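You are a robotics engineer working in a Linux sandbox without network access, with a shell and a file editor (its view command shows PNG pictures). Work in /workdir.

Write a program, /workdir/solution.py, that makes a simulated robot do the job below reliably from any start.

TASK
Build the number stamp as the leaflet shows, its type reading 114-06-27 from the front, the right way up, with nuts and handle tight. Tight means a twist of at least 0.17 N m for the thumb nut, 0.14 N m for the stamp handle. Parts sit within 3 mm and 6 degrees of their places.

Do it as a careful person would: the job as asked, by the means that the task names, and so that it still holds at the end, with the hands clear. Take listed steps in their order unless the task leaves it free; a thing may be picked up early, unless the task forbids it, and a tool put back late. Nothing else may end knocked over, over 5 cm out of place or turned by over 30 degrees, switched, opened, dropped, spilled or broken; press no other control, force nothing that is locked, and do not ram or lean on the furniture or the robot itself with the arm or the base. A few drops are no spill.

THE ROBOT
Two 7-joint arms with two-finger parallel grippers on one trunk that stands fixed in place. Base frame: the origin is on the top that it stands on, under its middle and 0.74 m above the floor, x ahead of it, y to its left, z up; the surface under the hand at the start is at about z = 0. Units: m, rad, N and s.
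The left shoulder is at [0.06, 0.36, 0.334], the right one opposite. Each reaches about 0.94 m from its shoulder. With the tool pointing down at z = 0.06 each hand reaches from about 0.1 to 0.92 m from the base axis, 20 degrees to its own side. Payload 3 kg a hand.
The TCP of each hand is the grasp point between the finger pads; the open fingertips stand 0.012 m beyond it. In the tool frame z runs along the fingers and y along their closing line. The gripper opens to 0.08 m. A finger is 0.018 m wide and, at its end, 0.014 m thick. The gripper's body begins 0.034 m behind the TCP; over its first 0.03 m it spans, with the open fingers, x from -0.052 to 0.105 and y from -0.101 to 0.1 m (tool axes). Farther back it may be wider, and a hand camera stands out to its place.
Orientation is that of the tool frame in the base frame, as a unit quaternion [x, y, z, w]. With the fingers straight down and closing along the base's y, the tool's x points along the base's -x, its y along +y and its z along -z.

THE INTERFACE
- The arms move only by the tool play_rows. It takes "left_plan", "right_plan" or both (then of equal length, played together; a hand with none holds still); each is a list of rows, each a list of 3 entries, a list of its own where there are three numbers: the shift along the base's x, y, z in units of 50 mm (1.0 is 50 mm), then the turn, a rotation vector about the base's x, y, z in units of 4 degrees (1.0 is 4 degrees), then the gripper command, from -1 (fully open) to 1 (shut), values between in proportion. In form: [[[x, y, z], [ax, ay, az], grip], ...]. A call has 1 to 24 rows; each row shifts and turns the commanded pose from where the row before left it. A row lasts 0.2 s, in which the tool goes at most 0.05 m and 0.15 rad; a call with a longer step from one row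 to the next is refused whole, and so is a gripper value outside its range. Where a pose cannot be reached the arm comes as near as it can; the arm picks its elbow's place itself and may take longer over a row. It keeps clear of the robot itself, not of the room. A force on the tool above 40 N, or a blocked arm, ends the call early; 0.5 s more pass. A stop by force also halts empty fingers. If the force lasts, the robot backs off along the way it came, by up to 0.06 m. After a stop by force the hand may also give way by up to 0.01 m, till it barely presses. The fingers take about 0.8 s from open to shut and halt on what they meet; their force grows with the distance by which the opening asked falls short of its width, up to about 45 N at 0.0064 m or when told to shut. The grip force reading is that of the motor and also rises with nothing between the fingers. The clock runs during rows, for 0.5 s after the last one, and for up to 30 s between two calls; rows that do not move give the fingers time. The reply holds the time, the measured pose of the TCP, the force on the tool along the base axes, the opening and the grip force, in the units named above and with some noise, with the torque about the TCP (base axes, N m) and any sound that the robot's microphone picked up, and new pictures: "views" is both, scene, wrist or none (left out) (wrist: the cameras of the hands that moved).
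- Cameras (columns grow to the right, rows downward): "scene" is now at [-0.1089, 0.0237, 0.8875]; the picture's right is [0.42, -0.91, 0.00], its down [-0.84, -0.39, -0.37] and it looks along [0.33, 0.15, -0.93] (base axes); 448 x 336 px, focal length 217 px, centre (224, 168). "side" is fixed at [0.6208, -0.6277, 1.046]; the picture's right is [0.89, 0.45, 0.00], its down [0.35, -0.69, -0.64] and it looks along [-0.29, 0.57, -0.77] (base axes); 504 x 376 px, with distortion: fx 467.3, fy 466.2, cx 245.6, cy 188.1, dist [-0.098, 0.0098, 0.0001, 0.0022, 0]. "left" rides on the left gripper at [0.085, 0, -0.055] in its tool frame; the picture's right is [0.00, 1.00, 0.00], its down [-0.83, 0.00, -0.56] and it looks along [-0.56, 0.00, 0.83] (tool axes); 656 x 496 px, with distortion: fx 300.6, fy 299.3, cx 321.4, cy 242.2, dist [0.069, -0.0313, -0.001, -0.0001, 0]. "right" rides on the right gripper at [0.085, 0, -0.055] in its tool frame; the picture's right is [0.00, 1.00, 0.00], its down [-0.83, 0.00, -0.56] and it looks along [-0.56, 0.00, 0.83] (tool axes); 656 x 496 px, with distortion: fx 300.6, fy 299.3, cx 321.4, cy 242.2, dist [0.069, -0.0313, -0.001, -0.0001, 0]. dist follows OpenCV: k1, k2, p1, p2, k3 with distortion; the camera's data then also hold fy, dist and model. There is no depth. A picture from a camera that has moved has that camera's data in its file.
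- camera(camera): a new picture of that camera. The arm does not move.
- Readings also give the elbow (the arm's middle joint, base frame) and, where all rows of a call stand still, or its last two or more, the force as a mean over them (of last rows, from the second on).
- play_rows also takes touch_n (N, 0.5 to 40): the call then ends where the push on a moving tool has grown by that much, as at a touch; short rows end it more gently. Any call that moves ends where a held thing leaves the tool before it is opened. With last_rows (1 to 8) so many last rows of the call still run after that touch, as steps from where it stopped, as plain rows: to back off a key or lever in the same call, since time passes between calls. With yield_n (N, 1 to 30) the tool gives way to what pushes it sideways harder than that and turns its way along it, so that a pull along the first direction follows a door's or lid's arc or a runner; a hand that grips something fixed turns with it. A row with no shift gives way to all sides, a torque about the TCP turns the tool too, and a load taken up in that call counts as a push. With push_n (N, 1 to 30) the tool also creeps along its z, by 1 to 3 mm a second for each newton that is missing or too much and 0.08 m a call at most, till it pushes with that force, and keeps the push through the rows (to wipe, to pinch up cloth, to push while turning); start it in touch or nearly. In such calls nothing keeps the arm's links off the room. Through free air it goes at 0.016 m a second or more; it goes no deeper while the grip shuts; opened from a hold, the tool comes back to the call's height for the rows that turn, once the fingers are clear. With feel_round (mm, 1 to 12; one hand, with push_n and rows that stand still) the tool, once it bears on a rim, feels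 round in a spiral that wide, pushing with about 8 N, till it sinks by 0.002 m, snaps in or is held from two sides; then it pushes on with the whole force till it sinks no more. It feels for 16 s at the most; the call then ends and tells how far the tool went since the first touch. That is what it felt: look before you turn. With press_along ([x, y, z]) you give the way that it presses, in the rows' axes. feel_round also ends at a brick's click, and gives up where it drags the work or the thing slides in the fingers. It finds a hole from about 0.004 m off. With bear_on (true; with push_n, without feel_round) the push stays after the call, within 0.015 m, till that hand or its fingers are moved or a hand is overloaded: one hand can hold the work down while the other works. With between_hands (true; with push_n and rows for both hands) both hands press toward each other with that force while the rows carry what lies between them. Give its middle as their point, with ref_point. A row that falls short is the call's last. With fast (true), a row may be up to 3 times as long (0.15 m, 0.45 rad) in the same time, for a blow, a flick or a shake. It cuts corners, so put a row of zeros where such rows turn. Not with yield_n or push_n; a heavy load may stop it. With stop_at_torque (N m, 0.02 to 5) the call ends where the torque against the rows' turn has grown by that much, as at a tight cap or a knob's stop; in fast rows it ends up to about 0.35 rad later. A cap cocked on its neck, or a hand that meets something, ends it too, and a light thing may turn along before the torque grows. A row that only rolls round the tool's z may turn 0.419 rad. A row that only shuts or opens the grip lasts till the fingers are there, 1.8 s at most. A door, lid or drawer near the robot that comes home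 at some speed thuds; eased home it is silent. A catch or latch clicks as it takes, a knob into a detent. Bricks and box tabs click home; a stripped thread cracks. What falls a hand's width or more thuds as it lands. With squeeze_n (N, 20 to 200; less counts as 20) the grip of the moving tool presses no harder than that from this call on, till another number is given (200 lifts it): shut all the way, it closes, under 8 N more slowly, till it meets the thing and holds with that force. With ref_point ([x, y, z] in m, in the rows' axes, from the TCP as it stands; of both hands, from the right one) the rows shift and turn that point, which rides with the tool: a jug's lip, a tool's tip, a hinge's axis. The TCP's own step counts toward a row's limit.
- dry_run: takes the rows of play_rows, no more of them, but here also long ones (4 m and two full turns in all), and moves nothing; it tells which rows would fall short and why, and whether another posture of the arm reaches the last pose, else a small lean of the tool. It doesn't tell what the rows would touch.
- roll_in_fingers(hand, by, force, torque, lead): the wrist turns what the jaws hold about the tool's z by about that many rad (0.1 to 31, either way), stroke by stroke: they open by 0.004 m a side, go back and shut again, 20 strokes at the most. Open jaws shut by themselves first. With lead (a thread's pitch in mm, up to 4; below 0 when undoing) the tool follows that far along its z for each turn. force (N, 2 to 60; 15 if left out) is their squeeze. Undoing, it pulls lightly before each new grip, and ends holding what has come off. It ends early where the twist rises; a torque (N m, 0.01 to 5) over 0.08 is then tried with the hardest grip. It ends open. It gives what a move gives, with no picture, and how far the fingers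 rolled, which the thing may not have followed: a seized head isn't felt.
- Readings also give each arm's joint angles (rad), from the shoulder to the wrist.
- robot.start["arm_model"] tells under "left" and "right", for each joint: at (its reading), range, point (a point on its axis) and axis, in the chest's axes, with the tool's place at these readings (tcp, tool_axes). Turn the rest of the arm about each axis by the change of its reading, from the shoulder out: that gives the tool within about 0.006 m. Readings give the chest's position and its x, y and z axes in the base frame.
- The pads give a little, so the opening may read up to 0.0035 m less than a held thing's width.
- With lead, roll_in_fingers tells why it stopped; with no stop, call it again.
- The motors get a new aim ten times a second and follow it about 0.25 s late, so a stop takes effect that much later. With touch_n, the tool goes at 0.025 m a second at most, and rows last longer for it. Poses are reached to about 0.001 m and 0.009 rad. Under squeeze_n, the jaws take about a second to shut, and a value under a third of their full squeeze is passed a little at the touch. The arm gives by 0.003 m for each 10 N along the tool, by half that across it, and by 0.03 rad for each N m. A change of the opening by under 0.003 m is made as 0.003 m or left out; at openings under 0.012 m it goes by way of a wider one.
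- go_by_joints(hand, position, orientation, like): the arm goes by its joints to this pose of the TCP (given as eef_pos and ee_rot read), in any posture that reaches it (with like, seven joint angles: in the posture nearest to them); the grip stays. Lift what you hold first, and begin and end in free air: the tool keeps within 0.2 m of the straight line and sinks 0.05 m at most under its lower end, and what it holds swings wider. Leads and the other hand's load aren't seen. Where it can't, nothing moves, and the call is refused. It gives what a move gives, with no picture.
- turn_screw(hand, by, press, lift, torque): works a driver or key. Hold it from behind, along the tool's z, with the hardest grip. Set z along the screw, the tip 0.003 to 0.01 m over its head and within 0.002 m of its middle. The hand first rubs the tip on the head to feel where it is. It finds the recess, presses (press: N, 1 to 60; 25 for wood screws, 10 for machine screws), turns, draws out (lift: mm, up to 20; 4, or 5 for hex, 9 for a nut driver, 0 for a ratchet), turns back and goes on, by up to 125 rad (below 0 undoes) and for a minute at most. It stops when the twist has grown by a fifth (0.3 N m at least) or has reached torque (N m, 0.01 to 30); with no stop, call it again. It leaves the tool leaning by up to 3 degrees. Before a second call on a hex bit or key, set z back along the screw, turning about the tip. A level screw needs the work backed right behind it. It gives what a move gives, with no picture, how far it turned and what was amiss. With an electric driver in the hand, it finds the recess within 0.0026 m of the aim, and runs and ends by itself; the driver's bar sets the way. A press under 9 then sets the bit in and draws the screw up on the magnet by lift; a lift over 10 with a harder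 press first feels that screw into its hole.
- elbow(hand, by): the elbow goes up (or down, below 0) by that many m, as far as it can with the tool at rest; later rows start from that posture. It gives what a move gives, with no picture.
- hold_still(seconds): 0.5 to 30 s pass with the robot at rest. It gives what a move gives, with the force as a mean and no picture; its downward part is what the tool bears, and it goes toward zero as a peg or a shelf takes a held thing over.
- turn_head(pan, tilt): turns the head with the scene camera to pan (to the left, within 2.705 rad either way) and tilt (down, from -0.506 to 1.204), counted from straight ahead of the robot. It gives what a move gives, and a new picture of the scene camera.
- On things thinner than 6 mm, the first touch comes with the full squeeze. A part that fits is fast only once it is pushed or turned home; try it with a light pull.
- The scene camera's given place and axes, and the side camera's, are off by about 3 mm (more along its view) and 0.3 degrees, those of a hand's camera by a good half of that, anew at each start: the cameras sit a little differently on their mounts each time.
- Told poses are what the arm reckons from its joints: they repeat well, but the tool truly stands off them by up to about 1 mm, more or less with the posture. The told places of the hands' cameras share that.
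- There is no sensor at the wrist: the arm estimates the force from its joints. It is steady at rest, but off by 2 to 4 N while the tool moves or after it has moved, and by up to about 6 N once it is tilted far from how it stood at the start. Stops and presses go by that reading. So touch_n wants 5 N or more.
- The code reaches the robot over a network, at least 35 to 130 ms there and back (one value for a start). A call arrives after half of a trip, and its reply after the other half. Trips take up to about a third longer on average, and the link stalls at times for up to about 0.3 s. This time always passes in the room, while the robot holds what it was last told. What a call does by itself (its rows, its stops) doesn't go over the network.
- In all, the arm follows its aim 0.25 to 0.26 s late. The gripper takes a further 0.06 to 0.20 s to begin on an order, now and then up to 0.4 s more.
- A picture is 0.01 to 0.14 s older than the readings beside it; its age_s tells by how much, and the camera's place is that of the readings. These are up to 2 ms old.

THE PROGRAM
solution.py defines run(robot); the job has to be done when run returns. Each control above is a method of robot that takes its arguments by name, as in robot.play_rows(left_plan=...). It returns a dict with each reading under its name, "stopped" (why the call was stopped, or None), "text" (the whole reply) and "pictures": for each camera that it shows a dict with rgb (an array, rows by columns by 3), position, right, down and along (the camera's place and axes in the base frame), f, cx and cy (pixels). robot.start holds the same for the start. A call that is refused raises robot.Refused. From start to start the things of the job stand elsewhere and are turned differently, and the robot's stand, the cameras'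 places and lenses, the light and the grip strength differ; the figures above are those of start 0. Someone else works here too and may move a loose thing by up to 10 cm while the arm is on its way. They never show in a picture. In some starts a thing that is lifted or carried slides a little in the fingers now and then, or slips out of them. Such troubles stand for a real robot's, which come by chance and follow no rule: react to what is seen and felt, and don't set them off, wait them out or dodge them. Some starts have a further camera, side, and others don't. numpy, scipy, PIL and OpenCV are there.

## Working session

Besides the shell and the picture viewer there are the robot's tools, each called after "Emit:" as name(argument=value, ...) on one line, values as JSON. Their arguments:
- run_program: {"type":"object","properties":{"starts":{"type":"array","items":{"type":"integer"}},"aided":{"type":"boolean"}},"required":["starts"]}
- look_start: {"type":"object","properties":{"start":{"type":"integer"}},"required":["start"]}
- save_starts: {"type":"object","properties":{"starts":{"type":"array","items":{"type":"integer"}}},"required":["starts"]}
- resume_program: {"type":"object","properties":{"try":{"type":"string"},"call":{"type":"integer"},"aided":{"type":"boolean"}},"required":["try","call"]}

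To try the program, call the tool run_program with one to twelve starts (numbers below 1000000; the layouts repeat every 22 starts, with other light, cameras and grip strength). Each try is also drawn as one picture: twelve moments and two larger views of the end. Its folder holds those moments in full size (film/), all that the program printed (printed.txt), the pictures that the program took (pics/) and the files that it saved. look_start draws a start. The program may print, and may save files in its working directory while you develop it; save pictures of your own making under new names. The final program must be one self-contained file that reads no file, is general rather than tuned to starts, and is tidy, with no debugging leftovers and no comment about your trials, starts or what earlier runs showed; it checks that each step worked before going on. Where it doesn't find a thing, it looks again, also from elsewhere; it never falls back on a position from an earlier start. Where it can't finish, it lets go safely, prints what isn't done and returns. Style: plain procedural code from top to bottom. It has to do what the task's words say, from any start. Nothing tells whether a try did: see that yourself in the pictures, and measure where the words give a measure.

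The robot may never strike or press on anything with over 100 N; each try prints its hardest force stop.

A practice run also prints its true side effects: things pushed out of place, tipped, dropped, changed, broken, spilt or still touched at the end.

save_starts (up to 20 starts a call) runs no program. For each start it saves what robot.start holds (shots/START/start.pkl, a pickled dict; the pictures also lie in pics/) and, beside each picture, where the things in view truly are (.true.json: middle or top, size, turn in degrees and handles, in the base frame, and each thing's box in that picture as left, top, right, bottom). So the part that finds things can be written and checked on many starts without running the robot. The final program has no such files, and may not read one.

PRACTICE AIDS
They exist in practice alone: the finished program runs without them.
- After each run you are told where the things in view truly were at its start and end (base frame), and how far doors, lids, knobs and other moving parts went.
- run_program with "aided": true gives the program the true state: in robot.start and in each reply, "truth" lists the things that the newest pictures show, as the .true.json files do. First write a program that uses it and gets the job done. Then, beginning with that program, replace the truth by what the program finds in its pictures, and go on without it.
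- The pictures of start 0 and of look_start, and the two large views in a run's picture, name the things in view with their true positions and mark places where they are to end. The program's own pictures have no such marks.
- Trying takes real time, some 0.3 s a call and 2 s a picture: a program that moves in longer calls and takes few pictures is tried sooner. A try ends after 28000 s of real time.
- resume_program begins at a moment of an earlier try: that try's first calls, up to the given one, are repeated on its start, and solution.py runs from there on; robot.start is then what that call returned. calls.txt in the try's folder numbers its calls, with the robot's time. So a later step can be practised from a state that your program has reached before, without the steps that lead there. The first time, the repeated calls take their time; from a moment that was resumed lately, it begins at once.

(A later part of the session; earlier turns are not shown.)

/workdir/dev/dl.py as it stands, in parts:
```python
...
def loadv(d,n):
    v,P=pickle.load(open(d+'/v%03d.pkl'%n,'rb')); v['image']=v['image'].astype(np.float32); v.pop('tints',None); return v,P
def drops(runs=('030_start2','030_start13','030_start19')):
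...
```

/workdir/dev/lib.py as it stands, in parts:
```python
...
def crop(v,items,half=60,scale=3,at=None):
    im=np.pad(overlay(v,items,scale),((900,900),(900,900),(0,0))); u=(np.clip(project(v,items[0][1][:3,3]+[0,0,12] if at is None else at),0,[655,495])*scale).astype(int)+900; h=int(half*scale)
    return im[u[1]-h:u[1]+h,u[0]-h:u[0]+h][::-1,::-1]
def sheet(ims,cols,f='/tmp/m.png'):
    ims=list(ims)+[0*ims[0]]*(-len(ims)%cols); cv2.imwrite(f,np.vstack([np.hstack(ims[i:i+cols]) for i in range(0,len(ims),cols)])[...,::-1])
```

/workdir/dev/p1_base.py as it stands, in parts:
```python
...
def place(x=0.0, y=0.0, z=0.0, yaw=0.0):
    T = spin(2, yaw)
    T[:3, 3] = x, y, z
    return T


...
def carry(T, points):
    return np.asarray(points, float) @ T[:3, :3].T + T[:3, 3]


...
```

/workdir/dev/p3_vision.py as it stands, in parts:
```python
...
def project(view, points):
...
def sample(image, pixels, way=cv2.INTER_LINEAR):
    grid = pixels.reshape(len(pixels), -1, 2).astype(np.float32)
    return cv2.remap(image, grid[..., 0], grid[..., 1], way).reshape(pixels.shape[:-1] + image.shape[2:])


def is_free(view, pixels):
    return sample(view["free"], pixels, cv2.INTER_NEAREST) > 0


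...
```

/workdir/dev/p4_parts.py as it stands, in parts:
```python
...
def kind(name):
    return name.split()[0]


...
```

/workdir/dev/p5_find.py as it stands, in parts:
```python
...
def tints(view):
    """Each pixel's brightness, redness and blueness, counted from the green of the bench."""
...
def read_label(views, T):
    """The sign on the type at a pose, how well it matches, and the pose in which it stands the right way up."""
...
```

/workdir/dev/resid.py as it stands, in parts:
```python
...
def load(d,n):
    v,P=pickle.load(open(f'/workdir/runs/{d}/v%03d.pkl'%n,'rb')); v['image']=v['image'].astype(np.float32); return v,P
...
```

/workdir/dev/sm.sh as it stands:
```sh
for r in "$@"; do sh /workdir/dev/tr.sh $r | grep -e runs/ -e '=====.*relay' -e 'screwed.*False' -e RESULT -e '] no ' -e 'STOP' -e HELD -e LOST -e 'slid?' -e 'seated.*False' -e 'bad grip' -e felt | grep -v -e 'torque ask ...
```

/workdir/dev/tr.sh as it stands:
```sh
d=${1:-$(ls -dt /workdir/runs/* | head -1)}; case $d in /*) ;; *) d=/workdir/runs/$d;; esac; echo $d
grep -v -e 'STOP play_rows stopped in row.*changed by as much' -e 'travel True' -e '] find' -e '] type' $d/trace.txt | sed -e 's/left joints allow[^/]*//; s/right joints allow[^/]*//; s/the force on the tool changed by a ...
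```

```bash
cd /workdir/dev; W=190 sh sm.sh 031_start4 031_start7 031_start9 031_start6 | cut -c1-190; sh tr.sh 031_start1 | grep -A70 'CHECKPOINT cover' | grep -v -e refused -e colour | cut -c1-200
```

```text
/workdir/runs/031_start4
[227 316] ===== type 0 0 relay right 1.37 [0.98 -0. -0.17 0. -0. -1. 0. 0. -0.17 0. -0.98 31.38] 36 36 [185.13 242.52 5.]
[286 386] HELD 63 type 7 true-believed [1.5 0.1 -0.2] true in tool [1.8 -0.1 11.4] tilt 1 believed 1.1 met 0.96
[364 482] HELD 81 type 4 true-believed [-1.1 1.6 0.2] true in tool [-1.8 0.6 12.1] tilt 0 believed 0.2 met 0.78
[367 484] HELD 82 type 4 true-believed [-0.6 1.5 0.8] true in tool [-1.3 0.4 12.8] tilt 0 believed 0.2 met 0.7
[621 822] screwed nut 2 False -0.02 0.73 True
[669 893] HELD 107 handle true-believed [0.7 0.8 -0.8] true in tool [0.5 0.8 10.4] tilt 6 believed 0.2 met 0.41
[672 895] HELD 108 handle true-believed [0.1 0.6 -0.9] true in tool [-0.2 0.5 10.6] tilt 6 believed 0.4 met 0.52
[758 1016] RESULT None
/workdir/runs/031_start7
[177 213] ===== type 0 0 relay right 1.63 [0.94 -0. -0.34 0. -0. -1. 0. 0. -0.34 0. -0.94 32.35] 36 36 [119.49 204.57 5.]
[192 232] HELD 52 type 0 true-believed [-2.2 -0. 1.] true in tool [2.5 0.4 14.2] tilt 1 believed 0.3 met 0.79
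[294 361] HELD 74 type 9 true-believed [0.2 -1.4 -0.] true in tool [0.2 -0.6 12.5] tilt 0 believed 0.4 met 0.81
[303 370] ===== type 4 7 relay right 1.0 [0.98 -0. -0.17 0. -0. -1. 0. 0. -0.17 0. -0.98 31.38] 36 36 [174.23 216.96 5.]
[370 451] HELD 92 cover true-believed [1.6 -0.1 0.2] true in tool [1.2 -0. 4.5] tilt 0 believed 0.3 met 0.77
[487 604] ===== nut 2 None relay left 1.16 [0.49 -0.87 -0.09 0. -0.85 -0.5 0.15 0. -0.17 0. -0.98 15.88] 39 39 [279.85 -251.58 0.]
[608 781] screwed nut 2 False -0.28 0.71 True
[745 976] RESULT None
/workdir/runs/031_start9
[262 297] STOP play_rows stopped in row 11 (left hand): the force on the tool passed its limit at 44 N (the readings are from after the stop); the commanded pose is now the measured one
[279 316] slid? 0.33 0.95 [-0.13 0.29 4.98] 0.9
[279 316] HELD 72 type 9 true-believed [0.2 0. -0.3] true in tool [-0.1 0.1 16.9] tilt 1 believed 0.9 met 0.33
[316 346] STOP play_rows stopped in row 11 (left hand): the force on the tool passed its limit at 40 N (the readings are from after the stop); the commanded pose is now the measured one
[679 828] RESULT None
/workdir/runs/031_start6
[253 326] STOP go_by_joints stopped (left hand): the held thing left the tool; the commanded pose is now the measured one
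[253 327] LOST type 9 0.0 [448. 305.2 100.5]
[285 375] no plan type 9 [-1. 0.01 0. 231.09 -0.01 -1. 0. 217.1 0. 0. 1. 0.]
[355 534] no plan type 9 [0.18 0.98 0. 72.19 -0.98 0.18 0. -266.53 0. 0. 1. 0.]
[418 682] no plan type 9 [0.08 1. 0. 73.55 -1. 0.08 0. -265.33 0. 0. 1. 0.]
[442 748] no plan type 9 [-1. 0.02 0. 231.22 -0.02 -1. 0. 217.33 0. 0. 1. 0.]
[512 907] no plan type 9 [0.16 0.99 0. 72.78 -0.99 0.16 0. -266.34 0. 0. 1. 0.]
[512 907] RESULT the type '27', the cover, the nuts and the handle are not fitted
[437 518] CHECKPOINT cover
[437 518] ===== nut 1 None direct right 2.54 [-1. 0. 0. 0. 0. 1. 0. 0. -0. 0. -1. 14.5] 39 39 [363.1 6.93 0.]
[445 527] at grasp [0.72 -0.92 0.2] [0.34 0.11 0.46]
[449 530] STOP play_rows stopped in row 5 (right hand): the held thing left the tool; the commanded pose is now the measured one
[449 531] LOST nut 1 0.0 [366.2 4.3 79.4]
[456 541] ===== nut 1 None direct right 2.53 [-1. 0. 0. 0. 0. 1. 0. 0. -0. 0. -1. 14.5] 39 39 [365.23 -15.06 0.]
[460 551] not sighted nut 1 0.43 115
[467 561] ===== nut 1 None relay right 2.72 [-0.75 -0.64 0.13 0. -0.63 0.77 0.11 0. -0.17 0. -0.98 15.88] 39 39 [364.87 -14.96 0.]
[476 582] at grasp [-0.24 0.6 0.32] [-0.13 -0.31 0.26]
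[483 591] slid? 0.34 0.45 [-0.79 0.38 -4.46] 0.13
[483 591] HELD 122 nut 1 true-believed [-1.6 3.2 -4.5] true in tool [0.4 1.7 4.3] tilt 90 believed 0.1 met 0.34
[487 597] ===== nut 1 None direct right 2.54 [-0.17 0.98 0. 0. 0.98 0.17 -0. 0. -0. 0. -1. 14.5] 39 39 [339.67 59.88 0.]
[495 608] at grasp [-0.49 -0.06 -0.3] [0.01 -0.11 0.46]
[502 617] slid? 0.38 0.5 [-0.03 0.96 2.86] 0.69
[502 617] HELD 126 nut 1 true-believed [1.8 -0.7 -2.5] true in tool [1.1 -0.5 3.9] tilt 90 believed 0.7 met 0.38
[505 618] HELD 127 nut 1 true-believed [1.7 -0.7 -2.4] true in tool [1. -0.5 3.8] tilt 90 believed 0.7 met 0.32
[508 621] down [246.4 300.1 77.4] F [-1.9 -1. 2.3] M [0.07, -0.04, 0.02] open 21.2 grip 41.0 | / stops so far: 1 / stopped in row 4 (right hand): TOUCH
[508 621] err [0.5 0.09 1.04] [0.05 -0.04 -0.26]
[508 621] contact [1.1 0.4 20.3] lean 0.4 Fz 2.3 Mz 0.02 op 21.2 g 41.0 | [0.248, 0.301, 0.074] -78.0 90 []
[522 630] screwed nut 1 False 8.06 0.13 False
[538 666] ===== nut 1 None direct right 2.79 [-1. 0. 0. 0. 0. 1. 0. 0. -0. 0. -1. 14.5] 39 39 [353.92 245.13 0.]
[549 684] at grasp [-0.26 -0.29 0.2] [-0.23 0. -0.]
[556 692] slid? 0.24 0.55 [-0.01 0.51 0.79] 0.41
[556 692] HELD 135 nut 1 true-believed [4.7 -0.9 -4.4] true in tool [3.4 -0. 3.6] tilt 90 believed 0.4 met 0.24
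[559 694] HELD 136 nut 1 true-believed [4.1 -0.9 -5.1] true in tool [2.8 0.1 3.3] tilt 90 believed 0.8 met 0.34
[562 696] down [247. 300.6 77.8] F [0.3 -2. 4.5] M [-0.03, 0.17, -0.02] open 21.4 grip 40.6 | / stops so far: 1
[562 696] err [0.46 0.68 -0.58] [-0.19 0.06 0.13]
[562 696] contact [2. 0.7 20.8] lean 0.4 Fz 4.5 Mz -0.02 op 21.4 g 40.6 | [0.249, 0.299, 0.074] 59.0 90 []
[580 707] screwed nut 1 False 4.15 0.23 False
[612 762] ===== nut 1 None relay right 2.36 [-0.94 0. 0.34 0. 0. 1. 0. 0. -0.34 0. -0.94 16.85] 39 39 [406.21 262.96 0.]
[620 782] at grasp [-0.44 0.26 0.25] [0.17 -0.39 0.38]
[631 801] RESULT the nuts are not both tight, and the handle is not fitted
```

```bash
cd /workdir/dev && sh tr.sh 031_start11 | grep -v -e colour | tail -42 | cut -c1-200
```

```text
[52 81] at grasp [-0.33 0.17 0.42] [0.07 0.36 0.06]
[65 96] down [244.9 -25.2 38.2] F [0. 0.7 -3.5] M [-0.1, -0.02, 0.05] open 31.8 grip 43.6 | / stopped in row 7 (left hand): TOUCH
[65 96] err [-0.18 0.01 0.49] [0.14 0.21 0.02]
[68 98] seated frame True [-0.48 0.08 0.41] [0.25 0.05 0.13] 0.97
[68 98] CHECKPOINT frame
[68 98] ===== type 5 1 direct right 1.71 [1. -0. -0. 0. -0. -1. 0. 0. -0. 0. -1. 30.] 36 36 [262.4 293.53 5.]
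[79 113] at grasp [-0.46 0.48 -0.3] [-0.16 -0.02 -0.28]
[92 126] down [243.8 72.8 45.3] F [-0.4 2.3 1.] M [-0.26, -0.33, 0.01] open 20.0 grip 43.8 | / stopped in row 11 (right hand): TOUCH
[92 126] err [0.21 -0.13 -0.08] [-0.08 -0.11 0.16]
[95 128] seated type 5 True [0.48 -0.9 0.4] [-0.03 0.07 0.27] 0.81
[95 128] ===== type 10 1 direct right 1.0 [1. -0. -0. 0. -0. -1. 0. 0. -0. 0. -1. 30.] 36 30 [329.19 265.23 5.]
[104 137] at grasp [-0.03 0.07 -0.6] [-0.25 0.05 -0.25]
[117 150] down [244.1 55. 44.7] F [-2. 1.4 1.1] M [-0.1, -0.37, -0.02] open 20.0 grip 44.1 | / stopped in row 11 (right hand): TOUCH
[117 150] err [-0.21 0.56 -0.46] [-0.22 -0.14 0.35]
[120 152] seated type 10 True [-0.05 0.42 -0.38] [0.33 0.31 -0.3] 0.95
[120 152] ===== type 3 4 direct right 0.78 [1. -0. -0. 0. -0. -1. 0. 0. -0. 0. -1. 30.] 36 30 [234.04 189.68 5.]
[128 160] at grasp [0.58 -0.15 0.8] [-0.16 -0.02 -0.21]
[135 166] HELD 38 type 3 true-believed [1.5 0.3 -0.1] true in tool [0.7 0.3 12.9] tilt 0 believed 0.2 met 0.94
[141 172] down [245.3 36.1 45.6] F [-2.5 0.5 5.5] M [-0.12, -0.35, 0.05] open 19.2 grip 43.8 | 
[141 172] err [0.3 0.53 -0.84] [0.23 0.06 0.1]
[144 175] seated type 3 True [0.47 0.14 -0.45] [-0.02 -0.05 -0.18] 0.94
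[144 175] ===== type 2 - direct right 1.33 [1. -0. -0. 0. -0. -1. 0. 0. -0. 0. -1. 30.] 36 30 [221.55 233.84 5.]
[153 183] at grasp [0.48 0.22 0.3] [-0.16 -0.02 -0.36]
[166 196] down [245.1 18.4 44.6] F [0.2 0.8 1.9] M [-0.22, -0.21, -0.08] open 20.0 grip 43.9 | / stopped in row 11 (right hand): TOUCH
[166 196] err [-0.03 0.09 0.29] [0.25 0.08 -0.1]
[169 198] seated type 2 True [0.09 0.2 0.45] [0.02 -0.02 0.29] 0.78
[169 198] ===== type 0 0 relay left 6.47 [0. 1. -0. 0. 0.94 -0. -0.34 0. -0.34 0. -0.94 39.35] 30 30 [195.33 322.42 5.]
[171 206] refused right [0.4 -0.15 -0.46 2.6 -0.05 0.99 -0.11] [0. -0.9 0. 1.9 0. 1.7 -0.3] [422. -378. 187.] [310. -360. 722.] it found no way there; nothing moved
[173 209] refused left [0.01 -0.9 -0. 1.9 -0. 1.7 -0.3] [0.47 -0.63 -0.72 2.84 -1.48 0.45 -0.23] [311. 360. 722.] [473. 411. 289.] it found no way there; nothing moved
[182 220] at grasp [0.83 -0.68 0.25] [0.11 0.14 -0.05]
[187 226] refused left [0.85 -0.08 0.07 2.9 -1.56 -0.31 0.04] [0.36 0.24 0.32 2.63 -0.82 -0.07 0.46] [135. 23. 156.] [360. 1. 110.] it found no way there; nothing moved
[194 236] ===== type 0 0 direct left 0.78 [-1. 0. 0. 0. 0. 1. 0. 0. -0. 0. -1. 30.] 36 30 [359.82 0.46 0.]
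[202 244] at grasp [-0.81 0.72 0.6] [-0.08 -0.14 0.37]
[214 258] down [245.3 0.7 45.5] F [0.8 0.3 -0.8] M [0.01, 0.0, 0.1] open 19.2 grip 44.4 | / stopped in row 11 (left hand): TOUCH
[214 258] err [-0.22 0.09 -0.35] [-0.15 0.05 0.17]
[217 260] seated type 0 False [0.85 -1.66 -0.23] [0.08 0.1 -0.18] 0.75
[224 274] no plan type 0 [-0.02 1. 0. 242.21 -1. -0.02 0. 7.47 0. 0. 1. 0.]
[230 317] no plan type 0 [-0.02 1. 0. 242.96 -1. -0.02 0. 6.28 0. 0. 1. 0.]
[236 360] no plan type 0 [-0.04 1. 0. 242.74 -1. -0.04 0. 6.52 0. 0. 1. 0.]
[242 403] no plan type 0 [-0.03 1. 0. 242.68 -1. -0.03 0. 6.82 0. 0. 1. 0.]
[242 403] RESULT the type '06-27', the cover, the nuts and the handle are not fitted
[243 434] refused left [1.22 -0.15 -0.13 2.68 -0.25 0.73 -0.81] [0. -0.9 0. 1.9 0. 1.7 -0.3] [253. 22. 177.] [310. 360. 722.] it found no way there; nothing moved
```

```bash
cd /workdir/dev && sh tr.sh 031_start9 | grep -v colour | grep -A9 -B3 'passed its limit' | cut -c1-230; cat > t39.py <<'E'
from dl import *
d='/workdir/runs/031_start11'
import glob
ims=[]
for n in (50,51,52,53):
    try: v,P=loadv(d,n)
    except Exception as e: print(e); continue
    T=P['frame']@place(0,0,-2); print(n,v['tool'][:3,3],read_label([v],T)[:2])
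    im=np.clip(v['image'],0,255).astype(np.uint8); im[v['free']==0]=im[v['free']==0]//2+np.uint8([100,0,0]); ims.append(im[::-1,::-1])
sheet(ims,2)
E
python t39.py
```

```text
[240 275] seated type 7 True [0.01 0.18 0.39] [0.45 -0.22 0.18] 0.92
[240 275] ===== type 8 - direct left 1.37 [-1. 0. 0. 0. 0. 1. 0. 0. -0. 0. -1. 30.] 36 30 [417.52 427.18 5.]
[250 288] at grasp [-0.11 0.66 0.6] [0.41 0.07 -0.41]
[262 297] STOP play_rows stopped in row 11 (left hand): the force on the tool passed its limit at 44 N (the readings are from after the stop); the commanded pose is now the measured one
[262 300] down [244.3 65.6 45.4] F [-1.9 -0.7 -0.7] M [0.18, -0.12, 0.2] open 19.6 grip 21.1 | / stops so far: 1, the hardest at 44 N / stopped in row 11 (left hand): the force on the tool passed its limit at 44 N (the readings ar
[262 300] err [-0.18 -0.01 -0.27] [0.37 0.24 0.12]
[265 302] seated type 8 True [-0.44 0.15 -0.47] [-0.2 -0.06 -0.03] 0.92
[265 302] ===== type 9 2 direct left 1.39 [-1. 0. 0. 0. 0. 1. 0. 0. -0. 0. -1. 30.] 36 30 [415. 381.45 5.]
[273 310] at grasp [0.21 0.51 0.2] [0.09 0.24 0.2]
[279 316] slid? 0.33 0.95 [-0.13 0.29 4.98] 0.9
[279 316] HELD 72 type 9 true-believed [0.2 0. -0.3] true in tool [-0.1 0.1 16.9] tilt 1 believed 0.9 met 0.33
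[285 320] down [244.9 46.1 61.9] F [-0.9 -2.3 -1.8] M [0.24, 0.01, 0.23] open 19.6 grip 21.1 | / stops so far: 1, the hardest at 44 N / stopped in row 6 (left hand): TOUCH
[285 320] err [0.42 0.03 11.74] [-0.02 -0.27 0.29]
[293 327] down [245.6 45.6 50.1] F [0.5 0.7 -0.9] M [0.15, 0.02, 0.17] open 19.6 grip 20.9 | / stops so far: 1, the hardest at 44 N / stopped in row 12 (left hand): TOUCH
--
[296 329] seated type 9 True [0.73 -0.54 -0.3] [-0.53 -0.1 -0.31] 0.94
[296 329] ===== type 4 7 direct left 1.7 [-1. 0. 0. 0. 0. 1. 0. 0. -0. 0. -1. 30.] 36 30 [361.76 430.07 5.]
[304 337] at grasp [-0.14 -0.57 0.2] [0.16 -0.17 0.15]
[316 346] STOP play_rows stopped in row 11 (left hand): the force on the tool passed its limit at 40 N (the readings are from after the stop); the commanded pose is now the measured one
[316 349] down [245.3 27.4 45.2] F [-0.4 1.2 -0.6] M [-0.04, 0.09, 0.17] open 19.6 grip 20.7 | / stops so far: 2, the hardest at 44 N / stopped in row 11 (left hand): the force on the tool passed its limit at 40 N (the readings ar
[316 349] err [-0.21 -0.15 -0.13] [-0.15 -0.04 0.13]
[319 351] seated type 4 True [-1.32 -0.29 -0.06] [-0.67 -0.16 0.11] 0.87
[319 351] CHECKPOINT type
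[319 351] ===== cover None direct left 1.51 [1. -0. -0. -25. -0. -1. 0. 0. -0. 0. -1. 12.5] 46 46 [138.94 -162.22 0.]
[329 364] at grasp [0.91 0.72 -0.1] [0.32 0.02 -0.08]
[341 377] down [245.4 74.1 63.3] F [-1.1 -0.4 -0.2] M [0.0, -0.1, 0.17] open 29.2 grip 20.3 | / stops so far: 2, the hardest at 44 N / stopped in row 9 (left hand): TOUCH
[341 377] err [0.33 0.11 0.43] [0.14 0.15 0.39]
[344 379] seated cover True [-0.1 0.37 0.74] [-0.08 -0.02 0.35] 0.75
[344 379] CHECKPOINT cover
50 [360.6   0.6 109.6] ('-', np.float64(0.0))
51 [359.9   0.7 100.6] ('-', np.float64(0.0))
52 [360.4  -0.2  48. ] ('-', np.float64(0.0))
53 [359.3   0.9  30.6] ('-', np.float64(0.0))
```

View /tmp/m.png

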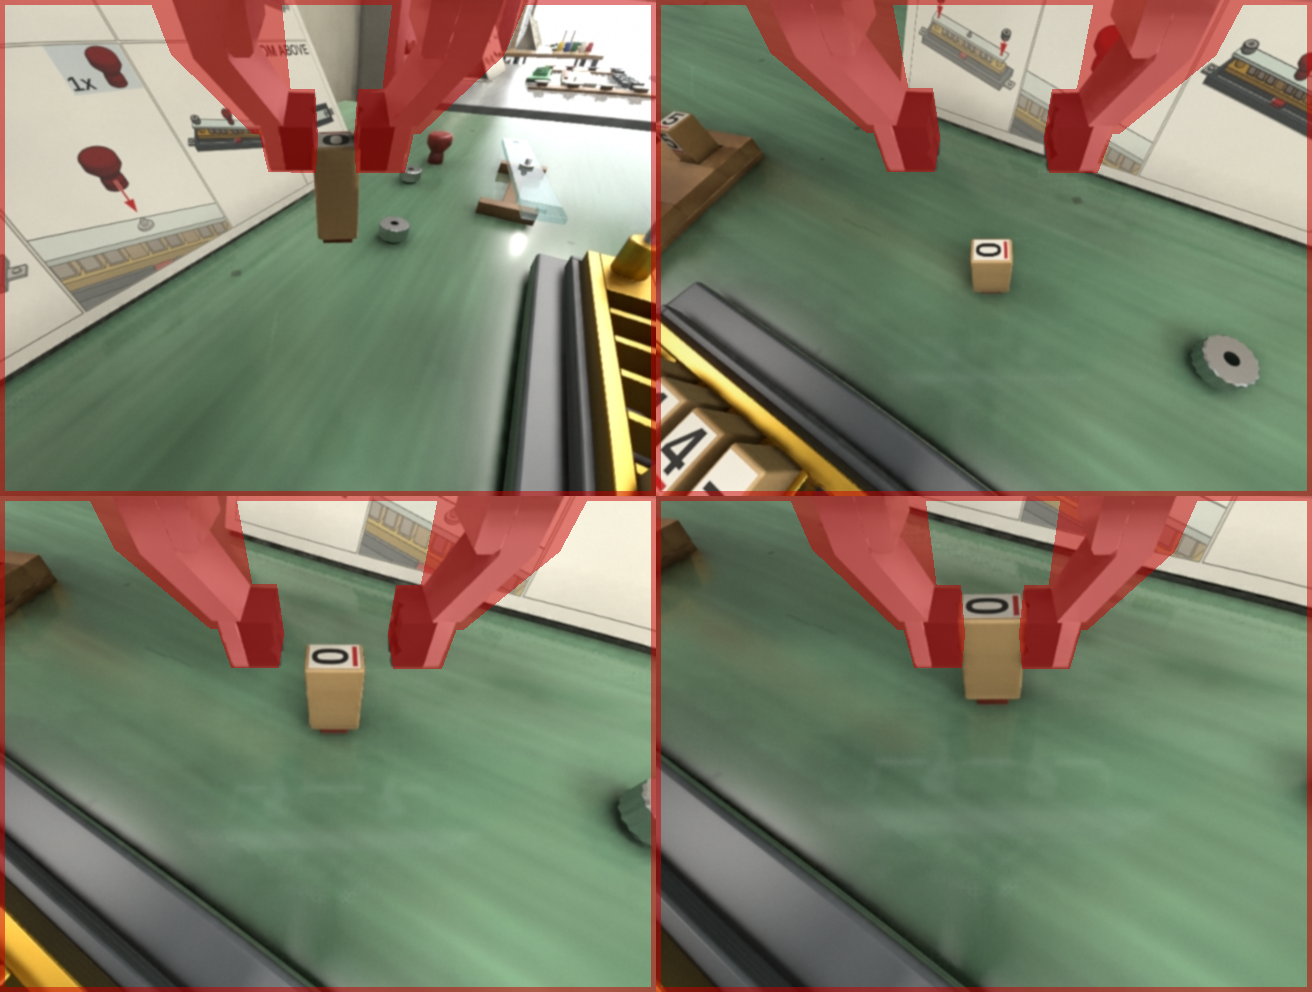

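```bash
cd /workdir/dev && cat > t39.py <<'E'
from dl import *
d='/workdir/runs/031_start11'
ims=[]
for n in (56,):
    v,P=loadv(d,n)
    for sh in ((0,0,0),(0.85,-1.66,-0.23)):
        T=place(*sh)@P['frame']@place(0,0,-2); print(n,v['tool'][:3,3],read_label([v],T)[:2])
        ims.append(crop(v,[('type 0',T)],70,4))
sheet(ims,2)
E
python t39.py
```

```text
56 [245.4   0.9  80.5] ('0', np.float32(0.92011553))
56 [245.4   0.9  80.5] ('7', np.float32(0.5012758))
```

View /tmp/m.png

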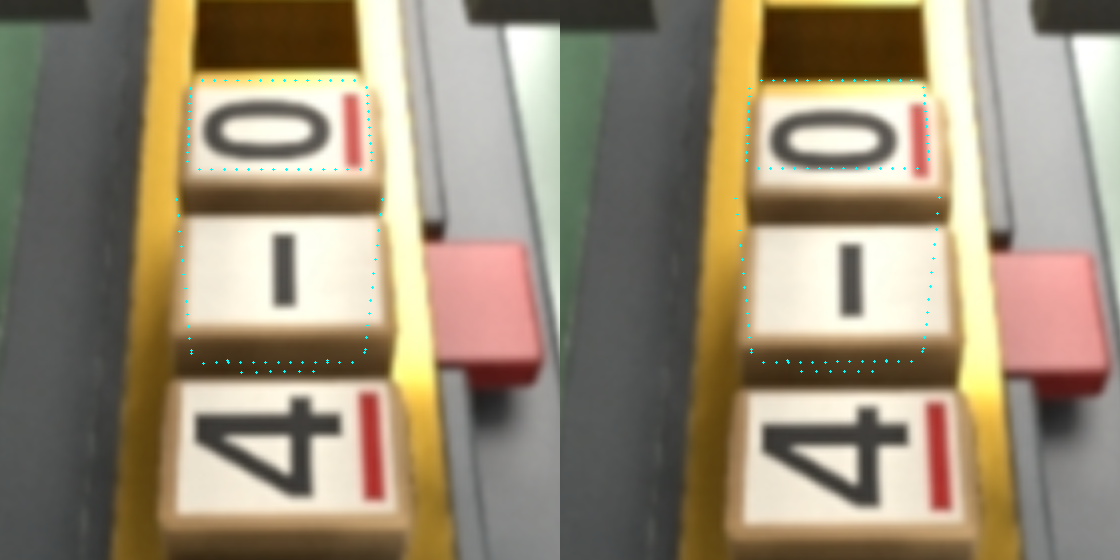

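```bash
cd /workdir/dev && cat > t40.py <<'E'
from dl import *
d='/workdir/runs/031_start1'
ims=[]
for n in (110,112,114,115,120,121,122,125):
    v,P=loadv(d,n)
    t=min([t for t in v['truth'] if 'nut' in t['name']],key=lambda t:norm(np.array(t['centre'])*1000-v['tool'][:3,3]))
    print(n,v['tool'][:3,3],t)
    c=np.array(t['centre'])*1000; r=norm(c-v['eye'][:3,3]); h=int(300*22/r)
    ims.append(cv2.resize(crop(v,[],h,3,at=c).copy(),(320,320)))
sheet(ims,4)
E
python t40.py | cut -c1-330
```

```text
110 [365.8   5.6  32.4] {'name': 'thumb nut', 'centre': [0.366, 0.006, 0.008], 'size': [0.023, 0.023, 0.015], 'yaw': -91.0, 'tilt': 0, 'foot_top_z': [0.0, 0.015]}
112 [347.9   4.4 136.6] {'name': 'thumb nut', 'centre': [0.364, -0.012, 0.012], 'size': [0.023, 0.023, 0.015], 'yaw': -2.0, 'tilt': 90, 'foot_top_z': [0.0, 0.023]}
114 [374.5  20.  137.2] {'name': 'thumb nut', 'centre': [0.364, -0.012, 0.012], 'size': [0.023, 0.023, 0.015], 'yaw': -2.0, 'tilt': 90, 'foot_top_z': [0.0, 0.023]}
115 [365.5 -15.2  84.9] {'name': 'thumb nut', 'centre': [0.364, -0.012, 0.012], 'size': [0.023, 0.023, 0.015], 'yaw': -2.0, 'tilt': 90, 'foot_top_z': [0.0, 0.023]}
120 [364.5 -14.3  34.7] {'name': 'thumb nut', 'centre': [0.364, -0.012, 0.012], 'size': [0.023, 0.023, 0.015], 'yaw': -2.0, 'tilt': 90, 'foot_top_z': [0.0, 0.023]}
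121 [365.  -13.   16.2] {'name': 'thumb nut', 'centre': [0.363, -0.012, 0.012], 'size': [0.023, 0.023, 0.015], 'yaw': -18.0, 'tilt': 90, 'foot_top_z': [0.0, 0.023]}
122 [339.5  59.8  82.3] {'name': 'thumb nut', 'centre': [0.338, 0.059, 0.078], 'size': [0.023, 0.023, 0.015], 'yaw': 73.0, 'tilt': 90, 'foot_top_z': [0.066, 0.09]}
125 [339.3  54.3  14.4] {'name': 'thumb nut', 'centre': [0.337, 0.055, 0.011], 'size': [0.023, 0.023, 0.015], 'yaw': 103.0, 'tilt': 90, 'foot_top_z': [-0.003, 0.025]}
```

View /tmp/m.png

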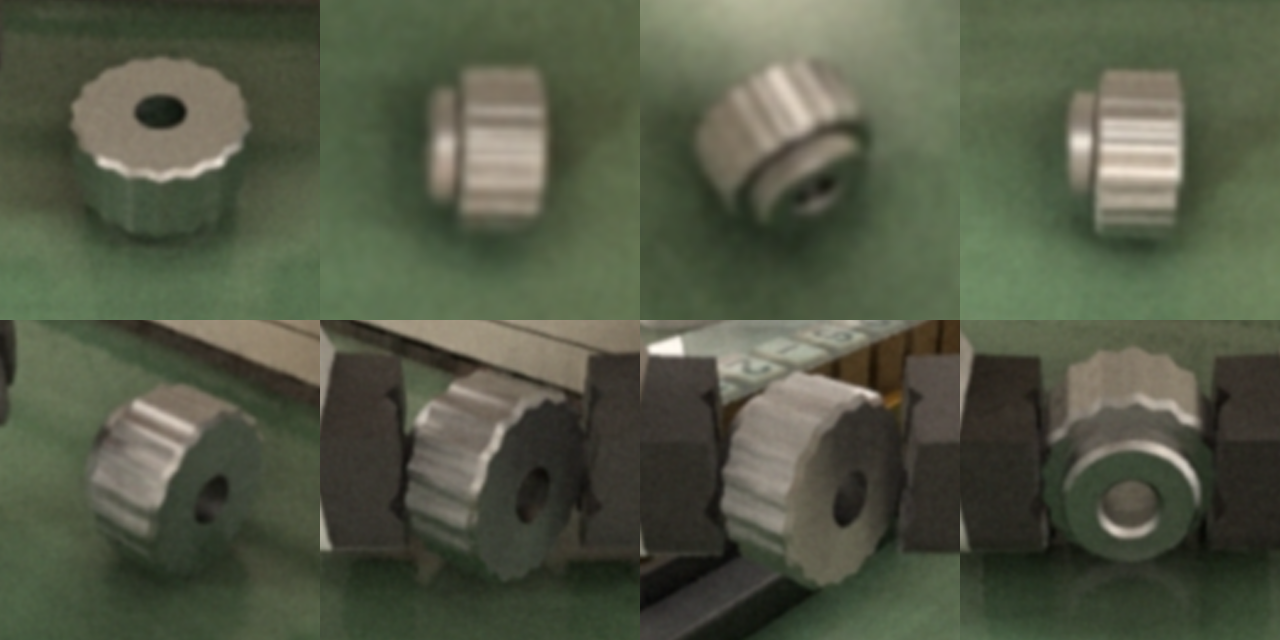

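```bash
cd /workdir/dev && cat > t41.py <<'E'
from dl import *
import matplotlib; matplotlib.use('Agg')
E
python -c "import matplotlib" 2>&1; cat > t41.py <<'E'
from dl import *
D=pickle.load(open('/tmp/drops.pkl','rb'))
acc={}
def add(k,run,v,pts):
    px=project(v,np.array(pts,float)[None]); ok=is_free(v,px)[0]
    acc.setdefault((k,run),[]).extend(sample(tints(v),px)[0][ok])
for e in D:
    run=e['d'][-7:]
    for n in e['ns']:
        v,P=loadv(e['d'],n)
        for t in v['truth']:
            c=np.array(t['centre'])*1000
            if norm(c-v['eye'][:3,3])>330: continue
            if 'type' in t['name'] and t['tilt']==90 and c[2]<11: add('body',run,v,[c])
            if 'handle' in t['name']: add('handle',run,v,[c])
            if 'nut' in t['name']: add('nut',run,v,[c+[6,0,7],c+[-6,0,7],c+[0,6,7],c+[0,-6,7]])
        if norm(P['rack'][:3,3]-v['eye'][:3,3])<330: add('rack',run,v,carry(P['rack'],[(x,y,16) for x in (-46,0,46) for y in (-28,28)]))
        if norm(P['frame'][:3,3]-v['eye'][:3,3])<330:
            add('frame',run,v,carry(P['frame'],[(x,y,14.8) for x in (20,50,85) for y in (-13,13)])); add('tab',run,v,carry(P['frame'],[(0,-24,6)]))
            add('jig',run,v,carry(P['jig'],[(x,y,13.8) for x in (-60,60) for y in (-28,28)]))
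        for k,T in P.items():
            if kind(k)=='type' and norm(T[:3,3]-v['eye'][:3,3])<300: add('label',run,v,carry(T,[(x,y,36) for x in (-4,0,4) for y in (-6,-2,2,6)]))
for k in sorted(acc):
    a=np.array(acc[k])
    if len(a): print(k,len(a),*[np.percentile(a[:,i],[5,25,50,75,95]) for i in range(3)])
E
OMP_NUM_THREADS=1 python t41.py
```

```text
Traceback (most recent call last):
  File "<string>", line 1, in <module>
    import matplotlib
ModuleNotFoundError: No module named 'matplotlib'
('body', '_start2') 34 [0.03 0.16 0.25 0.32 0.47] [0.4  0.41 0.43 0.44 0.47] [-0.19 -0.16 -0.13 -0.11 -0.07]
('body', 'start13') 88 [-0.07  0.17  0.27  0.36  0.49] [0.28 0.42 0.44 0.45 0.47] [-0.17 -0.14 -0.12 -0.08  0.14]
('body', 'start19') 83 [-0.29  0.09  0.27  0.41  0.5 ] [0.36 0.42 0.44 0.46 0.49] [-0.18 -0.15 -0.12 -0.09  0.13]
('frame', '_start2') 101 [-0.69 -0.2   0.02  0.37  0.77] [0.24 0.43 0.48 0.5  0.54] [-0.99 -0.81 -0.73 -0.57 -0.19]
('frame', 'start13') 148 [-0.62 -0.32 -0.06  0.22  0.58] [0.3  0.46 0.49 0.52 0.58] [-0.93 -0.82 -0.71 -0.58 -0.16]
('frame', 'start19') 130 [-0.87 -0.58 -0.13  0.31  0.86] [0.25 0.44 0.48 0.52 0.57] [-0.96 -0.88 -0.73 -0.6   0.09]
('handle', '_start2') 3 [-0.77 -0.66 -0.53 -0.49 -0.45] [0.97 1.02 1.08 1.1  1.11] [0.06 0.1  0.15 0.15 0.15]
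('handle', 'start13') 3 [-1.11 -1.03 -0.92 -0.59 -0.33] [0.52 0.86 1.29 1.31 1.32] [0.04 0.04 0.05 0.13 0.2 ]
('handle', 'start19') 3 [-0.74 -0.65 -0.53 -0.48 -0.45] [0.9  0.92 0.95 0.98 1.  ] [0.15 0.15 0.15 0.17 0.19]
('jig', '_start2') 66 [-0.65 -0.39 -0.16  0.1   0.29] [0.17 0.19 0.22 0.3  0.48] [-0.63  0.1   0.21  0.23  0.24]
('jig', 'start13') 102 [-0.69 -0.45 -0.25 -0.02  0.33] [0.18 0.19 0.21 0.26 0.5 ] [-0.64  0.18  0.23  0.24  0.25]
('jig', 'start19') 86 [-0.79 -0.57 -0.35 -0.09  0.25] [0.17 0.2  0.23 0.26 0.45] [-0.58  0.21  0.22  0.24  0.26]
('label', '_start2') 1120 [-0.42  0.2   0.49  0.63  0.78] [0.24 0.25 0.27 0.29 0.61] [0.11 0.13 0.15 0.16 0.18]
('label', 'start13') 1471 [-0.37  0.19  0.46  0.65  0.89] [0.25 0.27 0.28 0.33 0.65] [0.1  0.14 0.15 0.17 0.19]
('label', 'start19') 1005 [-0.44  0.11  0.38  0.64  0.89] [0.25 0.27 0.28 0.32 0.64] [0.11 0.14 0.16 0.17 0.23]
('nut', '_start2') 76 [-0.1   0.13  0.21  0.32  0.92] [0.22 0.24 0.25 0.26 0.28] [0.14 0.16 0.18 0.2  0.23]
('nut', 'start13') 140 [-0.13  0.11  0.29  0.55  0.77] [0.22 0.24 0.25 0.26 0.28] [0.13 0.17 0.19 0.2  0.22]
('nut', 'start19') 79 [-0.38  0.03  0.28  0.49  0.78] [0.22 0.24 0.26 0.28 0.32] [0.15 0.17 0.19 0.21 0.23]
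('rack', '_start2') 58 [-0.74 -0.12  0.01  0.12  0.21] [0.44 0.46 0.49 0.52 0.56] [-0.24 -0.15 -0.11 -0.05 -0.  ]
('rack', 'start13') 122 [-0.22 -0.02  0.11  0.25  0.38] [0.44 0.47 0.49 0.52 0.55] [-0.19 -0.14 -0.08 -0.03  0.01]
('rack', 'start19') 38 [-0.11  0.14  0.31  0.43  0.58] [0.43 0.46 0.49 0.51 0.54] [-0.12 -0.1  -0.05  0.    0.03]
('tab', '_start2') 13 [-0.62 -0.39 -0.2  -0.15  0.06] [0.49 0.57 0.91 1.21 1.36] [-0.74 -0.57  0.14  0.18  0.19]
('tab', 'start13') 16 [-0.55 -0.51 -0.19 -0.02  0.24] [0.63 0.82 1.05 1.26 1.35] [-0.11  0.11  0.15  0.19  0.22]
('tab', 'start19') 17 [-0.77 -0.52 -0.42 -0.26  0.16] [0.75 0.89 1.22 1.25 1.38] [-0.41  0.13  0.16  0.17  0.19]
```

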